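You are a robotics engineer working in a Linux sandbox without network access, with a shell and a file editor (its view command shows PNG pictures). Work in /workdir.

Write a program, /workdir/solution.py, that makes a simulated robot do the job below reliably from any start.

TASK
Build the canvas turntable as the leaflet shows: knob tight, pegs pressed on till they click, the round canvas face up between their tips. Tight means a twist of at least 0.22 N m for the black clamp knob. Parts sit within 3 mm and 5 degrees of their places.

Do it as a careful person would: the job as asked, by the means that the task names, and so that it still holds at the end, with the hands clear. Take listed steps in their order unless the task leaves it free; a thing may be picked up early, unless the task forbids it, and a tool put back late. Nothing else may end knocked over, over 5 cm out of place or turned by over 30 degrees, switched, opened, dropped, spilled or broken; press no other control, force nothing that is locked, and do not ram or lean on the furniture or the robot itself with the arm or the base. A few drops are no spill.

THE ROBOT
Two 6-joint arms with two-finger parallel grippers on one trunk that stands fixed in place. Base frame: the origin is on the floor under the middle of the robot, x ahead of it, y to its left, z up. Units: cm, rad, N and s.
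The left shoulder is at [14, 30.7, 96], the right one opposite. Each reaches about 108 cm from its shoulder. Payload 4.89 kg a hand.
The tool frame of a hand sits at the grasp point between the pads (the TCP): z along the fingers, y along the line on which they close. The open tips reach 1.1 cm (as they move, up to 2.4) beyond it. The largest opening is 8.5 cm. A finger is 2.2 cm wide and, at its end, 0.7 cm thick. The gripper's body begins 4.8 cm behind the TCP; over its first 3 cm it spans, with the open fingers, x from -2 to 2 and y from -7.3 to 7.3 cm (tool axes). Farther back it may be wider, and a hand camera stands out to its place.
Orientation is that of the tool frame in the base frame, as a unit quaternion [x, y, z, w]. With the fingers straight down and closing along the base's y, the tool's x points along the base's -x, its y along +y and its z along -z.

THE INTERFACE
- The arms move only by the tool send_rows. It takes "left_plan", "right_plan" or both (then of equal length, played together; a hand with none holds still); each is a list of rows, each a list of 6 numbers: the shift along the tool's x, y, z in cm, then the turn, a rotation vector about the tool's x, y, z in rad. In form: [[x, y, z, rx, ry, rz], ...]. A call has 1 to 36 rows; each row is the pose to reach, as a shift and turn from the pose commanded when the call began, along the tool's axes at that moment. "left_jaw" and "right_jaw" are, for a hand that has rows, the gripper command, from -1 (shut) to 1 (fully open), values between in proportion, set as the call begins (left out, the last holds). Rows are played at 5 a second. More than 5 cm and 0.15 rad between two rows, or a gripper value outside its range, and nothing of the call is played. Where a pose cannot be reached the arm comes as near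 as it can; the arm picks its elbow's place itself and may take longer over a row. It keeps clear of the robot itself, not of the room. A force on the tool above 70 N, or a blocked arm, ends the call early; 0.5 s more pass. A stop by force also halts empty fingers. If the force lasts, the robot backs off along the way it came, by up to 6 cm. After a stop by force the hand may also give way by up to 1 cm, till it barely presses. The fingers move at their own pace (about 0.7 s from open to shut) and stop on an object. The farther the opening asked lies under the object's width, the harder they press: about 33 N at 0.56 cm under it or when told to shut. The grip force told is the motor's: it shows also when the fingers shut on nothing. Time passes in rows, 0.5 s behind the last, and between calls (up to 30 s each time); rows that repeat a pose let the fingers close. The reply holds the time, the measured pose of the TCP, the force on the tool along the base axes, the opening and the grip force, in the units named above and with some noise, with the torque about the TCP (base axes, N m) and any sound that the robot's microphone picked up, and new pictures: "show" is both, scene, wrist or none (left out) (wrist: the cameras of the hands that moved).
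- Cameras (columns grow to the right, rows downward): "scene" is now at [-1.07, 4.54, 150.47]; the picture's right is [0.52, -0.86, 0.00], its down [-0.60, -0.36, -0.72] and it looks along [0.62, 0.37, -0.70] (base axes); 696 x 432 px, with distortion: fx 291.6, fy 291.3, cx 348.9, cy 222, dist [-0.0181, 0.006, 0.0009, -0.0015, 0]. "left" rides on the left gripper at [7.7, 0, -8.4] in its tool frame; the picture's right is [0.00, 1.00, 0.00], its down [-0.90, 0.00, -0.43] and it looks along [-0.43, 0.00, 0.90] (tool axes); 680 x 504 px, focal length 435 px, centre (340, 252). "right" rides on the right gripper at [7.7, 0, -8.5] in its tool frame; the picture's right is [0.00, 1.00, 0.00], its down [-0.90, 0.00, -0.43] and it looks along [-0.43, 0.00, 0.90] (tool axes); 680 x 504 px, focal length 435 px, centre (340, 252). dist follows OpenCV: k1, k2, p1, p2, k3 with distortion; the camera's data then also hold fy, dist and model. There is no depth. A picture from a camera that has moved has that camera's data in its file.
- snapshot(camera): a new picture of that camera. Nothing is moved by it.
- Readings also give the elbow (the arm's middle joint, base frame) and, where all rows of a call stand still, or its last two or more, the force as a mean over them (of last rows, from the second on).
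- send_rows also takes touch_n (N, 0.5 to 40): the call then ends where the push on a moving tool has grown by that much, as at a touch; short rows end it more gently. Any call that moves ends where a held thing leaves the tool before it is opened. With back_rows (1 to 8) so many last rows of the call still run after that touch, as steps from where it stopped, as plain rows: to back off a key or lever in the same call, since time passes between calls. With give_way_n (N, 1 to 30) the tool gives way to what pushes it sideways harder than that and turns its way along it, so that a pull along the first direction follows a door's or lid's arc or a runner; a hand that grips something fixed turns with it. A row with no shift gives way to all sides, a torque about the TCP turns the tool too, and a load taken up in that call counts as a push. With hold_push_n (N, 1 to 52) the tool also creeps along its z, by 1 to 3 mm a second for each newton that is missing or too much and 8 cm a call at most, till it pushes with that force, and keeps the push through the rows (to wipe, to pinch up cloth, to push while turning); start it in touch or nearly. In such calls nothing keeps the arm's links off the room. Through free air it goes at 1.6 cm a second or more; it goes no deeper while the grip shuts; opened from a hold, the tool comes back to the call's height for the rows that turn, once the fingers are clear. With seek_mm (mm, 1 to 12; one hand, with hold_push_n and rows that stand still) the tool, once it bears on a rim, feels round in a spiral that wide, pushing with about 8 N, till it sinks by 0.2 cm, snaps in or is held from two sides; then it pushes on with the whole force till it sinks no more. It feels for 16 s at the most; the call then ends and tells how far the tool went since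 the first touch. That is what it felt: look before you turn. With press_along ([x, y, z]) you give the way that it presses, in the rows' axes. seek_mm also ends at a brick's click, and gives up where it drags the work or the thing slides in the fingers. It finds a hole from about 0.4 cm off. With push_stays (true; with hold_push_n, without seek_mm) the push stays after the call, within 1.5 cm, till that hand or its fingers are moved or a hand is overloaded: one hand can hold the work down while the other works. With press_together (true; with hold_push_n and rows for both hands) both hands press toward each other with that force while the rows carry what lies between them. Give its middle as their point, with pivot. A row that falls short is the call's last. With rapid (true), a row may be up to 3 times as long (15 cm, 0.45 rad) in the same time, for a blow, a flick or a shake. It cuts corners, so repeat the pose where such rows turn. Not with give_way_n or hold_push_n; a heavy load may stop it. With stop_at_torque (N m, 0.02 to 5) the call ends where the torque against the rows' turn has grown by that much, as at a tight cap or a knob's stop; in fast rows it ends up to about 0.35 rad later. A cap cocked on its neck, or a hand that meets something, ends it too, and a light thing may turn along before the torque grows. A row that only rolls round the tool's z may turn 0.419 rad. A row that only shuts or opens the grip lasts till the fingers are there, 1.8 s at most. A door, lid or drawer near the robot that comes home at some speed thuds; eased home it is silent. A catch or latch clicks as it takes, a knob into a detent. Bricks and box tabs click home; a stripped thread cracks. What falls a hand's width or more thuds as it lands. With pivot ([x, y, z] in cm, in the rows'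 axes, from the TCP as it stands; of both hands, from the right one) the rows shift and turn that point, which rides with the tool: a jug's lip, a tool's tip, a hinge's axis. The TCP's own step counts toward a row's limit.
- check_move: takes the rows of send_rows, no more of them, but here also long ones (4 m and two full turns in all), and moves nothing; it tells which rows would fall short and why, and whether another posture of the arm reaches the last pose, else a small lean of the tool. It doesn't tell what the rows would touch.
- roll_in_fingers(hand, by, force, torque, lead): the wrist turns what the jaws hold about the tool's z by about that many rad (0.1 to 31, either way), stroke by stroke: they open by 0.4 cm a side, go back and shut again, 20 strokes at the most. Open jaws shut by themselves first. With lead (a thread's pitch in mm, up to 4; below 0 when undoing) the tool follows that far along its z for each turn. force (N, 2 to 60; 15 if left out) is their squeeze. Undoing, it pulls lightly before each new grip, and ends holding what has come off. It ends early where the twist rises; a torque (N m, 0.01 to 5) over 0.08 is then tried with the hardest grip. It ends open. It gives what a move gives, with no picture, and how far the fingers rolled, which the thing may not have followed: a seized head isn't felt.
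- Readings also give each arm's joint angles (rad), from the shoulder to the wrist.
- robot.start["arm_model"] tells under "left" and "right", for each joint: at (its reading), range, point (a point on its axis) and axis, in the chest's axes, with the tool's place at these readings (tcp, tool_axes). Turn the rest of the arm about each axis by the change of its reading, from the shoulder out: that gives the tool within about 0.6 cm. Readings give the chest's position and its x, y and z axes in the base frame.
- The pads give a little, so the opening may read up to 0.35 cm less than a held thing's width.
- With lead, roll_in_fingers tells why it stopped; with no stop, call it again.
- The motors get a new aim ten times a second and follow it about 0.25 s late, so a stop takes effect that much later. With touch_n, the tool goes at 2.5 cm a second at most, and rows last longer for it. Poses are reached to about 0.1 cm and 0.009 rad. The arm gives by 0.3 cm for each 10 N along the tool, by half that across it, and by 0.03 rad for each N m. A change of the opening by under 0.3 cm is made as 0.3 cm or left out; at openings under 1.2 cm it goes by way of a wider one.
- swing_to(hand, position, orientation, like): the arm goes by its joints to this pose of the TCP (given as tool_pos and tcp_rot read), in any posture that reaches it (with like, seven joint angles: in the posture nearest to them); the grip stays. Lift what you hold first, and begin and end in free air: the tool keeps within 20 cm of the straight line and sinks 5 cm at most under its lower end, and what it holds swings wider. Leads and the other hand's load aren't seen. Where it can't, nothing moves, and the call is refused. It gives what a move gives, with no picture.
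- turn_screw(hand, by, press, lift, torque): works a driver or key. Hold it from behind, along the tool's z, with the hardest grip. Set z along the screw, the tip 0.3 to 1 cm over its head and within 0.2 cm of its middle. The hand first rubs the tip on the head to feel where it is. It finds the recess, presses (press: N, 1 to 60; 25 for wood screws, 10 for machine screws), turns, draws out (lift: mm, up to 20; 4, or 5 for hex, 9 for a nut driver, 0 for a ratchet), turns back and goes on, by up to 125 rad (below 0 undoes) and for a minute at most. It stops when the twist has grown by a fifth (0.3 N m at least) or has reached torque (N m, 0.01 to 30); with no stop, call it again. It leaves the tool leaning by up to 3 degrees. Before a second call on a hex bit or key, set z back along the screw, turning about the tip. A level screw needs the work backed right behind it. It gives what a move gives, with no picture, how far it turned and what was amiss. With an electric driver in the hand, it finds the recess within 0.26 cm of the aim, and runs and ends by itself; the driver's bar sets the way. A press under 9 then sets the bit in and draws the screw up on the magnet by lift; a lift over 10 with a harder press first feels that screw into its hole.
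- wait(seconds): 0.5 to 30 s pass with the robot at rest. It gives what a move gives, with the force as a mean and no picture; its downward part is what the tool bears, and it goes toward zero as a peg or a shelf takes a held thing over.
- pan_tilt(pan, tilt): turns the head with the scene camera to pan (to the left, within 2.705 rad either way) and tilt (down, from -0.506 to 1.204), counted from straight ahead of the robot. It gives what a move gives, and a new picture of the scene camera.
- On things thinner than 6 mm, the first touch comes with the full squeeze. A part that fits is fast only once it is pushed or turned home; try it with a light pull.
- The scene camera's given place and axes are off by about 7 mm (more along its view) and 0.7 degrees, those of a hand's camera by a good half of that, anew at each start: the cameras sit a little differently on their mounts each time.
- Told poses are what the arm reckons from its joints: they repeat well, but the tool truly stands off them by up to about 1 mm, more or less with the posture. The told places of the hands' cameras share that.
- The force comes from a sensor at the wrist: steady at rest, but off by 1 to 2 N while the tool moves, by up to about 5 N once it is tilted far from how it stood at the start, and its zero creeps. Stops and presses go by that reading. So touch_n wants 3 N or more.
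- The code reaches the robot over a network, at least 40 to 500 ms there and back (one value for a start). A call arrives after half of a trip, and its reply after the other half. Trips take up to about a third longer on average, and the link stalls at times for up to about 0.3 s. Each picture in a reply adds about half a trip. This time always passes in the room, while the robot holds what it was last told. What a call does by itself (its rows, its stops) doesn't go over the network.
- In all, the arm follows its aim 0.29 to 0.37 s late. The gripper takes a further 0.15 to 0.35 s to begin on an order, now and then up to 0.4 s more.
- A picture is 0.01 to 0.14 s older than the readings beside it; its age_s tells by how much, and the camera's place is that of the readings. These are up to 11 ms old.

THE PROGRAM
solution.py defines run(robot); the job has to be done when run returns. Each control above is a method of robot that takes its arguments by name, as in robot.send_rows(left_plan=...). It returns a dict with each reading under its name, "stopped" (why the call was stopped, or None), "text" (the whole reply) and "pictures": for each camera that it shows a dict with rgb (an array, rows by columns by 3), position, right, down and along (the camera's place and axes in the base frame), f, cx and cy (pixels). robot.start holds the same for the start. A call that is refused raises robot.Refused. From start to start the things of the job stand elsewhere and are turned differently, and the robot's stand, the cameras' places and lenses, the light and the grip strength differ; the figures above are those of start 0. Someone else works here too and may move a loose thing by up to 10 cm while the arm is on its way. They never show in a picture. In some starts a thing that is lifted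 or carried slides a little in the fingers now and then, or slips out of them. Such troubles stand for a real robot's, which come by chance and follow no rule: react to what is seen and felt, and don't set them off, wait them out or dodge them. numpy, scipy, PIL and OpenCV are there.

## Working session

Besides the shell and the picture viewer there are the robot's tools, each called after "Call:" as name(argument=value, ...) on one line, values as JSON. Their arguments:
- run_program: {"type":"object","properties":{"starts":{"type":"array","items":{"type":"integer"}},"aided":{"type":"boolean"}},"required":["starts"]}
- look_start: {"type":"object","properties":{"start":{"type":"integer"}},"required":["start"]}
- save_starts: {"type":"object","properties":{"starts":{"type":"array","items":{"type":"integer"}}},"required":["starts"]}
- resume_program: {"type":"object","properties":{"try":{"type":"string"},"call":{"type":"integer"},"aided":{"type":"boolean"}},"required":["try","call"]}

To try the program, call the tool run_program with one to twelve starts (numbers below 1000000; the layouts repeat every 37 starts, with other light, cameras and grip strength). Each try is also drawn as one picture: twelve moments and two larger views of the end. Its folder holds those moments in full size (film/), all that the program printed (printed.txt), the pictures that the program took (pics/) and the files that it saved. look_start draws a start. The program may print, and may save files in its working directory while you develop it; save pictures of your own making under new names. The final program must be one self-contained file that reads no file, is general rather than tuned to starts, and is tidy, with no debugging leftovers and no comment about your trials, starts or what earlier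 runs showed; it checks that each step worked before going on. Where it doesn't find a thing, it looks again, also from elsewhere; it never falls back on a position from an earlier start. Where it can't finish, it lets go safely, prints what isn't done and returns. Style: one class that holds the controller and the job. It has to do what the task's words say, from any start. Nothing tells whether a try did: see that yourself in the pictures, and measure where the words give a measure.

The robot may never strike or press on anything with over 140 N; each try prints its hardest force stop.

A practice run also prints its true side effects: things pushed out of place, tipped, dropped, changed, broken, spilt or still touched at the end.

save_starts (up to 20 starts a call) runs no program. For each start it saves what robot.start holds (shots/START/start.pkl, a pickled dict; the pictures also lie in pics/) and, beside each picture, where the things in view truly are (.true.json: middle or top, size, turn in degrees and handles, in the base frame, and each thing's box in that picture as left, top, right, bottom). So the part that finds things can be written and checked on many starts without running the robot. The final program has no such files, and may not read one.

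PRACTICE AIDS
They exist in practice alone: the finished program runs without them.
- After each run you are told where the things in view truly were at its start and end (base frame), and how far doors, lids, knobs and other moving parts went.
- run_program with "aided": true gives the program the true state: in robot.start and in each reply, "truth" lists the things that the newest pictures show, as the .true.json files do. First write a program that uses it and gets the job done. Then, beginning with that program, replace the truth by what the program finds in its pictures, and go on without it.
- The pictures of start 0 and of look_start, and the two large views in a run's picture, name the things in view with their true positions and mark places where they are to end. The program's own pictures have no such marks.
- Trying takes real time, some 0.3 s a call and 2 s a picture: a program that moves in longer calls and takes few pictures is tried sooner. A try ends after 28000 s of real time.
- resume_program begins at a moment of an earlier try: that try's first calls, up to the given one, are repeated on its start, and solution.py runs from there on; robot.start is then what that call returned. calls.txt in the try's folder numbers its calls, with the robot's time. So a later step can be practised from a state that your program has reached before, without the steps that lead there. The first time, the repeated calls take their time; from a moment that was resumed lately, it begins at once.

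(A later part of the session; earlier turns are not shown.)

```bash
cd /workdir && ls && cat mk.sh && wc -l src/*.py && cat src/b_job.py
```

```text
__pycache__
bak
dev
mk.sh
pics
runs
shots
solution.py
src
start0
tab.py
v.png
v2.png
v3.png
#!/bin/sh
cd /workdir
if [ "$1" = final ]; then cat src/a_vision.py src/b_job.py > solution.py; else cat src/a_vision.py src/b_job.py src/c_dev.py $2 > solution.py; fi
python3 -m py_compile solution.py && wc -l solution.py
  447 src/a_vision.py
  744 src/b_job.py
   79 src/c_dev.py
 1270 total


def camera_mount(views):
    """The camera's true pose as seen from its told one, from several views of the laid-out arms."""
    marks = np.array([[x, y, 0.8] for x in (-2.5, 4.0) for y in (-0.8, 0.8)])
    rest, mount, error = PARTS["arm"].rest, np.eye(4), np.inf
    for _ in range(2):
        arms, sightings = [], []
        for view in views:
            view.camera = view.told @ mount
            for _, pose in detect(view, "arm", rest):
                same = [i for i, arm in enumerate(arms) if gap(arm[:3, 3], pose[:3, 3]) < 1.6
                        and abs(wrap(yaw_of(arm) - yaw_of(pose))) < 0.1]
                if not same:
                    arms.append(pose)
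                sightings.append((view, (same or [len(arms) - 1])[0],
                                  project(view, carry(pose, marks))))
        if len(sightings) < len(arms) + len(views):
            break

        def misses(values):
            terms = [values[:3] / 2, values[3:6] / 0.035]
            for view, index, pixels in sightings:
                view.camera = view.told @ nudged(np.eye(4), values[:6])
                x, y, yaw = values[6 + 3 * index:9 + 3 * index]
                terms.append((project(view, carry(upright((x, y, rest), yaw), marks)) - pixels).ravel())
            return np.concatenate(terms)

        guess = np.r_[np.zeros(6), np.ravel([(*arm[:2, 3], yaw_of(arm)) for arm in arms])]
        solved = least_squares(misses, guess, loss="soft_l1", f_scale=0.4, x_scale="jac")
        mount, error = nudged(np.eye(4), solved.x[:6]), np.median(np.abs(solved.fun[6:]))
    return mount, error


# --------------------------------------------------------------------------------------------- job

STEPS = ("washer", "bearing", "platter") + 4 * ("arm",) + ("ring", "knob") + 4 * ("peg",) + ("canvas",)
KNOB_TWIST, KNOB_HEIGHT, THREAD_PITCH = 0.34, 83.2, 0.125
STILL = [0.0] * 6


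class TurntableBuilder:
    """Moves the two arms, keeps track of what the camera has seen, and builds the turntable."""

    def __init__(self, robot):
        self.robot = robot
        self.tools, self.clicked = {}, False
        self.held = self.lost = None
        self.take(robot.start)
        told = told_camera(robot.start["pictures"]["left"])
        self.bracket = pose_of((told[:3, 3] - self.tool[:3, 3]) @ told[:3, :3] @ CAMERA_AXES.T,
                               CAMERA_AXES)
        self.mount = np.eye(4)
        self.bases = {hand: np.array(robot.start["arm_model"][hand]["point"][0], float)
                      for hand in self.tools}
        self.to_do = list(STEPS)
        self.loose = {name: [] for name in STEPS}
        self.stand = None
        self.pieces = [("foot", 0.0, 0.0, 0.0)]
        self.steadying = False
        self.rack_heading = None
        self.idle_force = 0.0

    # Moving

    @property
    def tool(self):
        return self.tools["left"]

    def take(self, reply):
        """Notes the readings of a reply."""
        self.reading = reply
        self.clicked |= any(line.startswith("heard") and ("snap" in line or "click" in line)
                            for line in reply["text"].splitlines())
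        for hand in ("left", "right"):
            self.tools[hand] = pose_of(reply[hand + "_tool_pos"],
                                       Rotation.from_quat(reply[hand + "_tcp_rot"]).as_matrix())
        if self.held and reply["left_opening"] < PARTS[self.held.name].width - 0.6:
            self.lost, self.held = self.tool @ self.held.grip, None

    def send(self, rows, hand="left", opening=None, **options):
        """Plays rows; tells whether the call was stopped."""
        options[hand + "_plan"] = [[float(value) for value in row] for row in rows]
        if opening is not None:
            options[hand + "_jaw"] = float(np.clip(opening / 4.25 - 1, -1, 1))
        self.take(self.robot.send_rows(**options))
        return bool(self.reading["stopped"])

    def play(self, path, hand="left", opening=None, **options):
        """Takes a hand through the poses in as few calls as may be; tells whether it was stopped."""
        while path:
            back, rows = np.linalg.inv(self.tools[hand]), []
            while path and len(rows) < 36 and (not rows or np.linalg.norm(rows[-1][3:]) < 2.9):
                step, path = back @ path[0], path[1:]
                rotation = Rotation.from_matrix(step[:3, :3]).as_rotvec()
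                rows.append(np.r_[step[:3, 3], rotation * (np.linalg.norm(rotation) > 1e-4)])
            if self.send(rows, hand, opening, **options):
                return True
        return False

    def move(self, goal, step=4.0, hand="left", opening=None, **options):
        """A straight move that comes to rest at its goal; tells whether it was stopped."""
        path = stretch(self.tools[hand], goal, step) + [goal] * 2
        return self.play(path, hand, opening, **options)

    def set_opening(self, opening, hand="left"):
        self.send([STILL], hand, opening)

    def easy_heading(self, point):
        """The heading at which the left wrist is in the middle of its range over this point."""
        x, y = point[:2] - self.bases["left"][:2]
        return np.arctan2(y, x) + np.arcsin(13.3 / max(np.hypot(x, y), 20))

    def wrist_turn(self, point, heading):
        return wrap(heading - self.easy_heading(point))

    def travel(self, goal, opening=None):
        """Goes over everything to a fingers-down pose, the way round that the wrist allows."""
        held = self.held
        for _ in range(3):
            start = self.tool
            lowest = -(self.held.grip[2, 3] + 0.5) if self.held else -2.4
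            level = max(81.8, self.top_height()) + 2.2 - min(lowest, -2.4)
            if gap(start[:3, 3], goal[:3, 3]) < 1.0:
                level = min(level, max(start[2, 3], goal[2, 3]))
            joints = self.reading["left_joint angles"]
            now = joints[6] - joints[0]
            now += wrap(yaw_of(start) + np.pi - now)
            then = self.easy_heading(goal[:3, 3]) + self.wrist_turn(goal[:3, 3], yaw_of(goal) + np.pi)
            up, over = (raised(pose, max(level - pose[2, 3], 0)) for pose in (start, goal))
            path = stretch(start, up, 3) + stretch(up, over, 4, then - now) + stretch(over, goal, 3)
            self.play(path + [goal] * 2, opening=opening)
            if np.linalg.norm(self.tool[:3, 3] - goal[:3, 3]) < 0.8 or self.held is not held:
                return

    def swing(self, goal, posture):
        self.take(self.robot.swing_to(
            hand="left", position=goal[:3, 3].tolist(), like=posture,
            orientation=Rotation.from_matrix(goal[:3, :3]).as_quat().tolist()))

    def push(self, force, rows=5, **options):
        """Presses straight down with this force."""
        down = (-UP @ self.tool[:3, :3]).tolist()
        self.send([STILL] * rows, hold_push_n=force, press_along=down, **options)

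    def ease_off(self):
        """Takes away the push that the arm's spring still holds."""
        for _ in range(4):
            force = self.reading["left_ft_force"][2] - self.idle_force
            if force < 2.5:
                break
            self.play([raised(self.tool, 0.032 * force)] * 3)

    def park_right_hand(self):
        goal = pose_of(self.bases["right"] + (36, 20, 108), fingers_down(0))
        self.move(goal, hand="right")

    # Seeing

    def look(self):
        picture = self.robot.snapshot(camera="left")["pictures"]["left"]
        view = view_of(picture, self.bracket, self.mount, self.reading["left_opening"])
        self.tools["left"] = view.tool
        return view

    def built(self, pieces=None):
        """The model of the turntable so far, in the frame of its stand."""
        return joined(*((PARTS[name].shape, *place) for name, *place in pieces or self.pieces))

    def has(self, name):
        return sum(piece[0] == name for piece in self.pieces)

    def top_height(self):
        return TABLE + max(post[4] for post in self.built().posts) + (1.0 if self.has("peg") else 0.2)

    def in_work_zone(self, pose):
        """Whether this lies beside or before the foot, and not toward the leaflet behind it."""
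        foot = self.stand[:3, 3]
        outward = unit(np.arctan2(foot[1], foot[0]))
        return (pose[:3, 3] - foot) @ outward < 19 and gap(pose[:3, 3], foot) < 56

    def record(self, view, wanted=None):
        """Brings the places of the loose parts up to date with a picture."""
        view.blockers.append((self.built(), self.stand))
        for name in set(self.to_do):
            part = PARTS[name]
            if wanted and name != wanted and part.face[1] > 5:
                continue
            heights = {part.rest, BOARD, TABLE} if name == wanted else {part.rest}
            found = sorted((entry for height in heights for entry in detect(view, name, height)),
                           key=lambda entry: -entry[0])
            circle = np.array([(part.face[1] + 3 * (name == "arm")) * unit(angle) + part.face[2] * UP
                               for angle in np.arange(0, 6.28, 0.4)])
            unseen = [pose for pose in self.loose[name] if not in_sight(view, carry(pose, circle)).all()]
            places = []
            for pose in [pose for _, pose in found if self.in_work_zone(pose)] + unseen:
                if all(gap(pose[:3, 3], other[:3, 3]) > 2.1 for other in places):
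                    places.append(pose)
            self.loose[name] = places
        view.blockers.pop()

    def overlook(self, point):
        """A picture from high above a point of the table."""
        heading = np.arctan2(point[1], point[0])
        self.travel(viewpoint(np.r_[point[:2], TABLE], heading, 46, 5, -0.2), opening=8.5)
        return self.look()

    def spots_round(self, point):
        """Spots over the table, beside a point and before it, as the robot sees it."""
        outward = np.arctan2(point[1], point[0])
        return [point + ahead * unit(outward) + aside * unit(outward + np.pi / 2) for ahead, aside in
                ((-2, -22), (-2, 24), (0, 0), (-14, 0), (-12, -36), (-12, 36), (8, 14), (6, -12))]

    def find_foot(self):
        """Looks for the foot where the head faces the table, and round there."""
        scene = self.robot.start["pictures"]["scene"]
        eye, along = np.asarray(scene["position"]), np.asarray(scene["along"])
        aim = eye + along * (TABLE - eye[2]) / along[2]
        aim[:2] *= min(1, 80 / np.hypot(*aim[:2]))
        for spot in [aim] + self.spots_round(aim):
            found = detect(self.overlook(spot), "foot", TABLE)
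            if found:
                self.stand = upright(np.r_[found[0][1][:2, 3], TABLE])
                return
        raise RuntimeError("the foot isn't to be seen")

    def survey(self):
        """Finds all parts from above, and calibrates the camera on the arms."""
        views = []
        for spot in self.spots_round(self.stand[:3, 3]):
            views.append(self.overlook(spot))
            self.record(views[-1])
            if all(len(places) >= STEPS.count(name) for name, places in self.loose.items()):
                break
        if len(self.loose["arm"]) < 2 or not self.loose["peg"] or not self.loose["canvas"]:
            raise RuntimeError("the parts aren't to be seen")
        self.calibrate()
        for view in views:
            view.camera = view.told @ self.mount
            self.record(view)
        pegs = np.median([pose[:3, 3] for pose in self.loose["peg"]], 0)
        x, y, _ = self.loose["canvas"][0][:3, 3] - pegs
        self.rack_heading = np.arctan2(y, x)

    def calibrate(self):
        middle = np.median([pose[:3, 3] for pose in self.loose["arm"]], 0)
        for attempt in range(2):
            views = []
            for swing, height, aside in ((0, 30, -9), (1.3, 32, 0), (2.5, 21, 0), (0.2, 17, 0),
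                                         (-1.3, 24, 0), (-2.5, 30, -9)):
                heading = self.easy_heading(middle) + swing - 0.2 * attempt
                point = middle + aside * unit(heading + np.pi / 2)
                self.travel(viewpoint(point, heading, height, 0.27 * height))
                views.append(self.look())
            self.mount, error = camera_mount(views)
            if error < 0.8:
                return
        raise RuntimeError("the hand camera can't be calibrated")

    def follow(self, view, wide=False):
        """Measures where the turntable stands and how its platter is turned; tells whether it could."""
        spins = self.has("platter")
        shape = self.built(self.pieces[3:] if spins else None)
        twist = 0.1 if spins else 0.0
        guesses = [self.stand]
        if wide:
            name = "platter" if spins else "foot"
            height = PARTS[name].seat or TABLE
            guesses += [upright(np.r_[guess[:2, 3], TABLE], yaw_of(self.stand))
                        for guess in round_guesses(view, name, height)[:3]]
        best, support = None, 0.55
        for guess in guesses:
            if wide and spins:
                guess = best_turn(view, shape, sweep(view, shape, guess, [0.6, 0.6, 0, 0, 0, 0]),
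                                  2 * np.pi if self.has("arm") else np.pi / 2)
            pose = sweep(view, shape, guess, [0.7 - 4 * twist] * 2 + [0, 0, 0, twist])
            pose, share = fit(view, shape, pose, [1, 1, 0, 0, 0, twist])
            if share > support:
                best, support = pose, share
        if best is not None:
            self.stand = best
        return best is not None

    def look_at_turntable(self, heading, aim=(0, 0, 0)):
        """Looks at the turntable, and at the held part; gives the picture once the platter rests."""
        held, height = self.held, 22 if self.has("platter") else 20
        ahead = -0.3 if self.held and self.held.name == "platter" else 5
        for attempt in range(6):
            point = carry(self.stand, 0.5 * np.asarray(aim))
            point[2] = 81.2 if self.has("platter") else 78.4
            if attempt in (2, 4):
                self.travel(viewpoint(point, heading + 0.3 * attempt - 0.9, 40, 2 * ahead - 1))
            else:
                self.travel(viewpoint(point, heading, height, ahead))
            if held and not self.held:
                return None
            view, before = self.look(), self.stand
            if held:
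                self.measure_grip(view)
            if self.follow(view) or self.follow(view, wide=True):
                if (attempt not in (2, 4) and gap(before[:3, 3], self.stand[:3, 3]) < 1.5
                        and abs(wrap(yaw_of(before) - yaw_of(self.stand))) < 0.04):
< truncated lines 326-438 >
        if self.move(goal, 0.5, touch_n=5):
            blocked = self.tool[2, 3] > goal[2, 3] + 0.35
            self.move(raised(self.tool, hover if blocked else 0.1))
            if blocked:
                return False
        self.set_opening(0)
        grip = np.linalg.inv(self.tool) @ pose
        grip[1, 3] = 0
        self.held = SimpleNamespace(name=name, grip=grip, source=pose, sure=False)
        self.move(raised(self.tool, 4), 1.0)
        if self.measure_grip(self.look()) and self.held.sure:
            self.loose[name] = [other for other in self.loose[name] if gap(other[:3, 3], pose[:3, 3]) > 2]
            return True
        self.put_back()
        return False

    def put_back(self):
        """Sets whatever is held down where it came from, and lifts the hand clear."""
        if self.held:
            goal = self.held.source @ np.linalg.inv(self.held.grip)
            self.travel(raised(goal, 4))
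            self.move(raised(goal, -0.2), 0.3, touch_n=4)
            self.loose[self.held.name].append(self.held.source)
            self.set_opening(PARTS[self.held.name].width + 1.4)
            self.held = None
        self.move(raised(self.tool, 6))

    # Putting on

    def next_piece(self, name):
        """Where the next part of this kind belongs: (name, height, radius, bearing) on the stand."""
        radius = {"arm": ARM_RADIUS, "peg": STUD_RADIUS}.get(name, 0.0)
        bearing = 0.0
        if radius:
            taken = [piece[3] for piece in self.pieces if piece[0] == name]
            rows = [row for row in ROWS if row not in taken]
            bearing = rows[0]
            if name == "arm":
                back = np.pi * (self.held.grip[0, 0] > 0)
                bearing = min(rows, key=lambda row: abs(self.wrist_turn(
                    self.stand[:3, 3], yaw_of(self.stand) + row + back)))
        return name, PARTS[name].seat - TABLE, radius, bearing

    def place_of(self, piece):
        """A piece's pose; a round part is turned to the gap between two arms that faces the robot."""
        name, height, radius, bearing = piece
        point, yaw = carry(self.stand, radius * unit(bearing) + height * UP), yaw_of(self.stand)
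        return upright(point, yaw + bearing if name == "arm" else self.gap_heading())

    def gap_heading(self):
        easy = self.easy_heading(self.stand[:3, 3])
        return easy + wrap(yaw_of(self.stand) - easy, np.pi / 2)

    def target(self, view, piece):
        """The pose at which the held part has to end; a peg goes by the arm that carries it."""
        seat = self.place_of(piece)
        if piece[0] == "peg":
            arm = self.place_of(("arm", PARTS["arm"].seat - TABLE, ARM_RADIUS, piece[3]))
            view.blockers.append((self.built([p for p in self.pieces if p[0] in ("ring", "knob")]),
                                  self.stand))
            arm, support = fit(view, PARTS["arm"].shape, arm, [0.1, 0.1, 0, 0, 0, 0.02])
            if support > 0.5:
                seat[:2, 3] = carry(arm, [STUD_RADIUS - ARM_RADIUS, 0, 0])[:2]
        return seat

    def holding(self, pose):
        """The tool pose at which the held part has this pose."""
        return pose @ np.linalg.inv(self.held.grip)

    def part_height(self):
        return (self.tool @ self.held.grip)[2, 3]

    def insert(self, piece):
        """Threads the held part over its pin; tells whether it went on."""
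        name, part = piece[0], PARTS[piece[0]]
        heading = yaw_of(self.holding(self.place_of(piece))) + np.pi
        view = self.look_at_turntable(heading, piece[2] * unit(piece[3]))
        if not self.held:
            return False
        seat = self.target(view, piece)
        for _ in range(3):
            blocked = self.move(self.holding(raised(seat, part.pin + 0.5 - part.seat)), 2.5, touch_n=8)
            if blocked or not self.measure_grip(self.look()):
                return False
            now = self.tool @ self.held.grip
            if gap(now[:3, 3], seat[:3, 3]) < 0.25 and tilt_of(now) < 0.03:
                break
        self.idle_force = self.reading["left_ft_force"][2]
        above = pose_of(self.tool[:3, 3] + np.r_[seat[:2, 3] - now[:2, 3], part.pin - now[2, 3]],
                        self.tool[:3, :3])
        depths = np.r_[np.arange(-0.35, 0.6, 0.08), np.arange(0.7, part.pin - part.seat + 0.5, 0.25)]
        self.play([raised(above, -depth) for depth in depths], touch_n=4)
        enough = {"washer": 79.5, "peg": part.seat + 0.3}.get(name, part.seat + 0.15)
        for force, seek in ((5, None), (10, None), (10, 2), (10, 4))[name in ("peg", "arm"):]:
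            if not self.held or self.part_height() < enough:
                break
            self.push(force, **{"seek_mm": seek} if seek else {})
        self.ease_off()
        return bool(self.held) and self.part_height() < enough + 0.15

    def release(self):
        width, self.held = PARTS[self.held.name].width, None
        self.set_opening(width + 1.3)

    def seated(self, piece):
        """Looks whether the part lies in its place on the turntable."""
        name, before, others = piece[0], self.stand, self.built()
        self.pieces.append(piece)
        point = carry(self.stand, 0.5 * piece[2] * unit(piece[3]))
        point[2] = 81.2 if self.has("platter") else 78.4
        self.travel(viewpoint(point, self.gap_heading(), 22, 5))
        view = self.look()
        good = self.follow(view) or self.follow(view, wide=True)
        if good:
            view.blockers.append((others, self.stand))
            seat = self.place_of(piece)
            lean = 0.1 if name == "peg" else 0.0
            pose = sweep(view, PARTS[name].shape, seat, [0.1, 0.1, 0, lean, lean, 0])
            pose, support = fit(view, PARTS[name].shape, pose, [0.2, 0.2, 0.2, 0.03, 0.03, 0.02])
            good = (support > 0.45 and gap(pose[:3, 3], seat[:3, 3]) < 0.3 and tilt_of(pose) < 0.07 + lean
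                    and abs(pose[2, 3] - seat[2, 3]) < 0.5 and face_colour(view, name, pose) > 0.3)
        self.pieces.pop()
        if not good:
            self.stand = before
        return good

    def click_peg(self):
        """Presses the held peg down, harder each time, until it clicks."""
        for force in (28, 40, 50):
            if not self.clicked:
                self.push(force, rows=6)
        self.ease_off()

    def add(self, name):
        """Fetches a part and puts it on; tells whether it is in its place."""
        if not self.pick(name):
            return False
        if name == "platter":
            x, y, _ = self.stand[:3, 3] - self.bases["right"]
            self.stand = upright(self.stand[:3, 3], np.arctan2(y, x) - ROWS[0])
        piece, self.clicked = self.next_piece(name), False
        for _ in range(4):
            if self.insert(piece):
                break
            if not self.held:
                return False
            self.move(raised(self.tool, 3), 1.0)
        else:
            self.put_back()
            return False
        if name == "peg":
            self.click_peg()
        self.release()
        if name == "knob":
            self.tighten()
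            piece = (name, KNOB_HEIGHT - TABLE, 0.0, 0.0)
        if not self.seated(piece):
            raise RuntimeError(f"the {name} doesn't sit in its place")
        if name == "peg" and not self.clicked:
            print("A peg is in its place and was pressed hard, but no click was heard.")
        self.pieces.append(piece)
        return True

    # The knob

    def steady_platter(self):
        """Sets the right hand's fingers loosely on both sides of the arm that points toward it."""
        x, y, _ = self.stand[:3, 3] - self.bases["right"]
        heading = np.arctan2(y, x) + wrap(yaw_of(self.stand) + ROWS[0] - np.arctan2(y, x), np.pi / 2)
        axes = fingers_down(heading, 0.9)
        tips = np.r_[self.stand[:2, 3], 81.25] - 8.4 * unit(heading)
        goal = pose_of(tips - 2.35 * axes[:, 2], axes)
        self.steadying = True
        self.move(pose_of(goal[:3, 3] - 16 * unit(heading) + 14 * UP, axes), hand="right", opening=5.0)
        self.move(raised(goal, 3), 2.5, hand="right")
        self.move(goal, 0.5, hand="right", touch_n=5)
        if self.tools["right"][2, 3] > goal[2, 3] + 0.45:
            raise RuntimeError("the right hand can't get at the platter")
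        self.set_opening(2.6, "right")

    def free_platter(self):
        if self.steadying:
            self.set_opening(5.0, "right")
            tool = self.tools["right"]
            back = -14 * unit(yaw_of(tool) + np.pi) + 14 * UP
            away = pose_of(tool[:3, 3] + back, tool[:3, :3])
            self.play(stretch(tool, raised(tool, 3), 1.5) + stretch(raised(tool, 3), away), "right")
            self.park_right_hand()
            self.steadying = False

    def roll(self, angle, step, lead=0.0, **options):
        """Turns the tool about its own axis, following a thread; tells whether it was stopped."""
        count = int(np.ceil(abs(angle) / step))
        angles = angle * np.arange(1, count + 1) / count
        return self.send([[0, 0, lead * a / (2 * np.pi), 0, 0, a] for a in angles], **options)

    def turn_left_over(self):
        """How far the left wrist can still turn clockwise."""
        return self.reading["left_joint angles"][6] + 2.8

    def regrip_knob(self):
        self.set_opening(5.4)
        self.roll(self.turn_left_over() - 5.6, 0.39)
        self.set_opening(0)

    def tighten(self):
        """Screws the knob down, stroke by stroke, until the wrist feels the twist."""
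        knob, axis = PARTS["knob"], self.stand[:3, 3]
        height = knob.seat + knob.grip + finger_reach(knob.width)
        self.move(pose_of(np.r_[axis[:2], height], fingers_down(self.gap_heading())), 1.0)
        self.steady_platter()
        self.regrip_knob()
        self.push(5, rows=3)
        for _ in range(14):
            if self.roll(self.turn_left_over(), 0.3, THREAD_PITCH, stop_at_torque=0.15):
                break
            self.regrip_knob()
        else:
            raise RuntimeError("the knob turns without getting tight")
        twist = 0.0
        for _ in range(25):
            if self.turn_left_over() < 0.15:
                self.regrip_knob()
            angle = np.clip(KNOB_TWIST - twist, 0.04, 0.14)
            self.send([[0, 0, 0, 0, 0, angle * share] for share in (0.3, 0.6, 1, 1, 1)])
            twist = self.reading["left_moment"][2]
            if twist > KNOB_TWIST:
                break
        else:
            raise RuntimeError("the knob doesn't get tight")
        self.set_opening(5.6)
        self.move(raised(self.tool, 5), 2.0)
        self.free_platter()

    # The canvas

    @staticmethod
    def sideways(heading, dip=0.0):
        """Tool axes with one finger above the other, the camera on the right."""
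        return fingers_down(heading, np.pi / 2 - dip) @ turn(-np.pi / 2 * UP)

    def fingers_down_again(self):
        if self.tool[2, 2] > -0.5:
            self.move(raised(self.tool, max(100 - self.tool[2, 3], 0)))
            point = np.r_[self.stand[:2, 3], 103.0]
            self.swing(pose_of(point, fingers_down(self.easy_heading(point))),
                       [-0.35, 0.1, 0, 1.8, 1.9, 1.57, 0])

    def pick_canvas(self):
        """Takes the canvas by its faces from between the walls of its rack; tells whether it is held."""
        pose = self.find("canvas")
        if pose[2, 3] < PARTS["canvas"].rest - 0.5:
            raise RuntimeError("the canvas lies flat, where no finger gets under it")
        heading = self.rack_heading - 0.09
        ahead, axes = unit(heading), self.sideways(heading, 0.31)
        bite = pose[:3, 3] + 0.8 * UP - 6.1 * ahead
        goal = pose_of(bite - 0.75 * axes[:, 2], axes)
        before = pose_of(goal[:3, 3] - 5 * ahead, axes)
        start = np.r_[pose[:2, 3] - 26 * unit(0.0)[:2], 104.0]
        self.travel(pose_of(start, fingers_down(self.easy_heading(start))), opening=3.6)
        self.swing(pose_of(goal[:3, 3] - 8 * ahead + 18 * UP, axes), [0.15, 0.7, 0, 1.6, 0.5, -2.3, -1.35])
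        self.move(raised(before, 3))
        self.move(before, 0.6, touch_n=6)
        view = self.look()
        seen = sweep(view, PARTS["canvas"].shape, pose, [0.5, 0.5, 0.2, 0, 0, 0])
        seen, support = fit(view, PARTS["canvas"].shape, seen, [0.2, 0.2, 0.1, 0, 0, 0])
        if support < 0.3 or self.move(goal, 0.5, touch_n=6):
            self.move(before, 1.0)
            return False
        self.set_opening(0)
        level = self.sideways(heading)
        self.move(pose_of(bite + 3.5 * UP - 0.75 * level[:, 2], level), 0.4)
        grip = np.linalg.inv(self.tool) @ upright(self.tool[:3, 3] + 6.85 * ahead - 0.8 * UP, heading)
        self.held = SimpleNamespace(name="canvas", grip=grip, source=upright(pose[:3, 3], heading),
                                    sure=False)
        return self.measure_grip(self.look())

    def add_canvas(self):
        """Lays the canvas between the tips of the pegs; tells whether it is in its place."""
        self.look_at_turntable(self.gap_heading())
        piece = self.next_piece("canvas")
        if not self.pick_canvas():
            self.fingers_down_again()
            return False
        seat = self.place_of(piece)
        high, over = raised(self.tool, 96 - self.tool[2, 3]), self.holding(raised(seat, 9.5))
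        self.play(stretch(self.tool, high, 1.5) + stretch(high, over, 2.5) + [over] * 2)
        for height in (4.0, 1.6, 1.6):
            if not self.measure_grip(self.look()):
                self.fingers_down_again()
                return False
            self.move(self.holding(raised(seat, height)), 1.5)
        now = self.tool @ self.held.grip
        goal = pose_of(self.tool[:3, 3] + seat[:3, 3] - now[:3, 3], self.tool[:3, :3])
        self.play([raised(goal, height) for height in np.arange(1.4, -0.5, -0.15)], touch_n=3)
        self.release()
        self.move(pose_of(self.tool[:3, 3] - 6 * self.tool[:3, 2], self.tool[:3, :3]), 1.0)
        self.fingers_down_again()
        if not self.seated(piece):
            return False
        self.pieces.append(piece)
        return True

    # The whole job

    def build(self):
        self.park_right_hand()
        self.find_foot()
        self.survey()
        while self.to_do:
            name = self.to_do[0]
            if not any(self.add_canvas() if name == "canvas" else self.add(name) for _ in range(5)):
                raise RuntimeError(f"the {name} won't go into its place")
            self.to_do.pop(0)

    def let_go(self):
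        """Leaves both hands empty and clear of the work."""
        self.put_back()
        self.free_platter()


def run(robot):
    builder = TurntableBuilder(robot)
    try:
        builder.build()
        print("The turntable is built.")
    except (RuntimeError, robot.Refused) as trouble:
        print(f"Stopped: {trouble}. Not done: {', '.join(builder.to_do)}.")
        builder.let_go()
```

```bash
cd /workdir && sed -n 322,442p src/b_job.py; cat src/c_dev.py
```

```text
            if abs(change[2, 3]) > 0.14 or tilt_of(change) > 0.045:
                pose = slid
            for tilts in ([0.0], np.linspace(-0.6, 0.6, 13)):
                for tilt in tilts if support < 0.6 else ():
                    trial = nudged(expected, np.array([0, 0, 0, 0, tilt, 0]))
                    trial = sweep(view, part.shape, trial, [1.2, 0, 0.9, 0, 0, 0])
                    trial, share = fit(view, part.shape, trial, free)
                    if share > support + 0.03:
                        pose, support = trial, share
        if support > 0.4:
            held.grip = np.linalg.inv(view.tool) @ pose
        held.sure = support > 0.4
        view.blockers.append((part.shape, view.tool @ held.grip))
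        return True

    # Picking up

    def find(self, name):
        """Looks at a loose part from close by, searching for it if it isn't where it was seen."""
        part = PARTS[name]
        height, ahead = (29, 6.5) if part.face[1] > 5 else (21, 5.5)
        spots = []
        if self.lost is not None:
            self.record(self.overlook(self.lost[:3, 3]), name)
            self.lost = None
        for _ in range(14):
            if self.loose[name]:
                pose = min(self.loose[name], key=lambda pose: gap(pose[:3, 3], self.stand[:3, 3]))
                point = pose[:3, 3]
                self.travel(viewpoint(point, self.grip_heading(name, pose), height, ahead),
                            opening=min(part.width + 1.4, 8.5) if name != "canvas" else 8.5)
                view = self.look()
                self.loose[name] = [other for other in self.loose[name] if other is not pose]
                remembered = list(self.loose[name])
                self.record(view, name)
                for other in self.loose[name]:
                    if gap(other[:3, 3], point) < 2 and all(other is not old for old in remembered):
                        return self.settled(view, name, other)
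                spots = spots or [point] + self.spots_round(self.stand[:3, 3])
            else:
                spots = spots or self.spots_round(self.stand[:3, 3])
                self.record(self.overlook(spots.pop(0)), name)
        raise RuntimeError(f"the {name} isn't to be found lying flat")

    def settled(self, view, name, pose):
        """The pose measured again at the height at which the part must be resting."""
        part = PARTS[name]
        height = min((part.rest, BOARD, TABLE), key=lambda z: abs(z - pose[2, 3]))
        eye = view.camera[:3, 3]
        point = eye + (pose[:3, 3] - eye) * (height - eye[2]) / (pose[2, 3] - eye[2])
        twist = 0.05 if name in ("arm", "platter") else 0.0
        return fit(view, part.shape, upright(point, yaw_of(pose)), [1, 1, 0, 0, 0, twist])[0]

    def grip_heading(self, name, pose):
        """The heading at which the open fingers keep best clear of the things round a part."""
        part, point = PARTS[name], pose[:3, 3]
        if name in ("arm", "platter"):
            options = yaw_of(pose) + np.arange(0, 6.28, np.pi if name == "arm" else np.pi / 2)
        else:
            options = self.easy_heading(point) + np.arange(-1.5, 1.51, 0.25)
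        things = [(*other[:2, 3], PARTS[kind].face[1], other[2, 3] + PARTS[kind].face[2] + 1)
                  for kind, places in self.loose.items() for other in places
                  if gap(other[:3, 3], point) > 2]
        things.append((*self.stand[:2, 3], 9.9 if self.has("arm") else 7.5,
                       self.top_height() if self.has("platter") else 76.5))
        half = part.width / 2 + 0.7
        body = np.array([(x, side * (half + out), part.grip + z) for x in (-1.1, 1.1) for side in (-1, 1)
                         for out, z in ((0.8, 0), (1.5, 1.5), (2.4, 3.2), (3.6, 5), (4.5, 7))])

        def worth(heading):
            points, wrist = carry(upright(point, heading), body), abs(self.wrist_turn(point, heading))
            room = min([gap(p, thing) - thing[2] for p in points for thing in things if p[2] < thing[3]]
                       + [2.0])
            return room - 0.3 * wrist - 10 * (wrist > 2.75)

        return max(options, key=worth)

    def pick(self, name):
        """Takes a loose part between the fingers, from above; tells whether it is held."""
        part, pose = PARTS[name], self.find(name)
        heading = self.grip_heading(name, pose)
        if name != "arm":
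            pose = upright(pose[:3, 3], heading)
        tips = max(part.grip, 0.08) if pose[2, 3] < BOARD + 0.1 else part.grip
        height = tips + finger_reach(part.width)
        hover = max(part.face[2] + 1.2 - tips, 3.5) + 1.5 * (name == "peg")
        self.travel(pose_of(pose[:3, 3] + (height + hover) * UP, fingers_down(heading)))
        view = self.look()
        twist = 0.03 if name in ("arm", "platter") else 0.0
        pose = sweep(view, part.shape, pose, [0.3, 0.3, 0, 0, 0, 0])
        pose, support = fit(view, part.shape, pose, [1, 1, 0, 0, 0, twist])
        if support < 0.45:
            return False
        goal = pose_of(pose[:3, 3] + height * UP, self.tool[:3, :3])
        if self.move(goal, 0.5, touch_n=5):
            blocked = self.tool[2, 3] > goal[2, 3] + 0.35
            self.move(raised(self.tool, hover if blocked else 0.1))
            if blocked:
                return False
        self.set_opening(0)
        grip = np.linalg.inv(self.tool) @ pose
        grip[1, 3] = 0
        self.held = SimpleNamespace(name=name, grip=grip, source=pose, sure=False)
        self.move(raised(self.tool, 4), 1.0)
        if self.measure_grip(self.look()) and self.held.sure:
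            self.loose[name] = [other for other in self.loose[name] if gap(other[:3, 3], pose[:3, 3]) > 2]
            return True
        self.put_back()
        return False

    def put_back(self):
        """Sets whatever is held down where it came from, and lifts the hand clear."""
        if self.held:
            goal = self.held.source @ np.linalg.inv(self.held.grip)
            self.travel(raised(goal, 4))
            self.move(raised(goal, -0.2), 0.3, touch_n=4)
            self.loose[self.held.name].append(self.held.source)
            self.set_opening(PARTS[self.held.name].width + 1.4)
            self.held = None
        self.move(raised(self.tool, 6))



# ---- development harness (not part of the final program)
import pickle, time, traceback, sys
np.set_printoptions(precision=2, suppress=True, linewidth=200)
LOG = []; OUT = open('trace.txt', 'w'); STATE = {}
def say(*a):
    print(*a, file=OUT); OUT.flush()
def where():
    f = sys._getframe(2); names = []
    while f:
        if f.f_code.co_name in TurntableBuilder.__dict__ and f.f_code.co_name not in ('send', 'play', 'look', 'build'): names.append(f.f_code.co_name)
        f = f.f_back
    return '<'.join(names[:3])
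class Proxy:
    def __init__(s, r): s.r = r; s.start = r.start; s.Refused = r.Refused; s.n = 0; s.last = r.start; s.out = open('log.pk', 'wb')
    def __getattr__(s, name):
        def call(**kw):
            s.n += 1
            if s.n > STATE.get('max', 1500): raise KeyboardInterrupt
            x = getattr(s.r, name)(**kw); w = where()
            if name == 'snapshot':
                pic = dict(x['pictures'][kw['camera']]); pic['png'] = cv2.imencode('.png', pic.pop('rgb'))[1]
                b = STATE['b']
                pickle.dump(dict(n=s.n, where=w, pic=pic, truth=x.get('truth'), opening=s.last['left_opening'], state={k: v for k, v in b.__dict__.items() if k not in ('robot', 'reading')}), s.out); s.out.flush()
                STATE['truth'] = x.get('truth'); say(f'#{s.n} LOOK {w}')
            else:
                s.last = x; h = 'right' if 'right_plan' in kw else 'left'
                ex = [l[:110] for l in x['text'].split('\n') if not l.startswith(('left_', 'right_', 'chest', 'head ', 'clock', 'left joints', 'right joints'))]
                op = {k: (round(v, 2) if isinstance(v, float) else v) for k, v in kw.items() if not k.endswith('plan') and k not in ('press_along', 'position', 'orientation', 'like')}
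                say(f"#{s.n} t{x['clock']} {w} n{len(kw.get(h+'_plan', []))} {op or ''} {h[0]}{x[h+'_tool_pos']} F{x[h+'_ft_force']} Mz{x[h+'_moment'][2]} w{x[h+'_opening']} j7 {x[h+'_joint angles'][6]}", *ex)
            return x
        return call
def short(v):
    if isinstance(v, np.ndarray) and v.shape == (4, 4): return f'P{v[:3,3]} yaw{np.degrees(yaw_of(v)):.1f} tilt{np.degrees(min(tilt_of(v),np.pi-tilt_of(v))):.1f}'
    if isinstance(v, (tuple, list)): return '(' + ' '.join(short(x) for x in v) + ')'
    if isinstance(v, SimpleNamespace): return '~'
    if isinstance(v, float): return f'{v:.2f}'
    return str(v)
FITS = []
_fit = fit
def fit(*a, **k):
    r = _fit(*a, **k); FITS.append(r[1]); return r
def tr(name):
    t = STATE.get('truth') or []
    return [(x['centre'], x['yaw'], x['tilt']) for x in t if x['name'].endswith(' ' + name)]
def spy(name, extra=None):
    f = getattr(TurntableBuilder, name)
    def g(self, *a, **k):
        n = len(FITS); r = f(self, *a, **k)
        say('   ', name, short(a), '->', short(r), 'sup', np.array(FITS[n:][-4:]), extra(self, a, r) if extra else '')
        return r
    setattr(TurntableBuilder, name, g)
def grip_info(s, a, r):
    if not s.held: return 'LOST'
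    g = s.held.grip; p = a[0].tool @ g; t = min(tr(s.held.name) or [([0, 0, 0],)], key=lambda x: np.linalg.norm(x[0] - p[:3, 3]))
    return f'grip {g[:3,3]} tilt {np.degrees(g[:3,2]).round(1)[:2] if s.held.name!="canvas" else np.degrees(g[:3,2]).round(1)[::2]} at {p[:3,3]} true {t}'
spy('measure_grip', grip_info); spy('follow', lambda s, a, r: f'{short(s.stand)} true {tr("foot")} {tr("platter") if s.has("platter") else ""}')
spy('find', lambda s, a, r: min(tr(a[0]) or [([0, 0, 0],)], key=lambda x: np.linalg.norm(x[0] - r[:3, 3])))
spy('target'); spy('insert', lambda s, a, r: s.held and round(s.part_height(), 2)); spy('seated', lambda s, a, r: tr(a[0][0])); spy('pick'); spy('pick_canvas')
spy('calibrate', lambda s, a, r: f'{s.mount[:3,3]} {np.degrees(Rotation.from_matrix(s.mount[:3,:3]).as_rotvec())}')
spy('survey', lambda s, a, r: {k: [p[:3, 3].round(1).tolist() for p in v] for k, v in s.loose.items()})
def summary(name):
    f = getattr(TurntableBuilder, name)
    def g(self, *a):
        r = f(self, *a); line = f"{a[0] if a else 'canvas'}{'' if r else ' FAILED'}@{self.robot.n}"; say('=====', line); print(line, end=' ')
        pickle.dump({k: v for k, v in self.__dict__.items() if k not in ('robot', 'reading')}, open(f'state{self.robot.n}.pkl', 'wb'))
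        return r
    setattr(TurntableBuilder, name, g)
summary('add'); summary('add_canvas')
_init = TurntableBuilder.__init__
def __init(self, robot):
    _init(self, robot); STATE['b'] = self
TurntableBuilder.__init__ = __init
_run = run
def run(robot):
    try: _run(Proxy(robot))
    except BaseException: say(traceback.format_exc()); print(traceback.format_exc()[-600:])
DEFAULTS = {}
```

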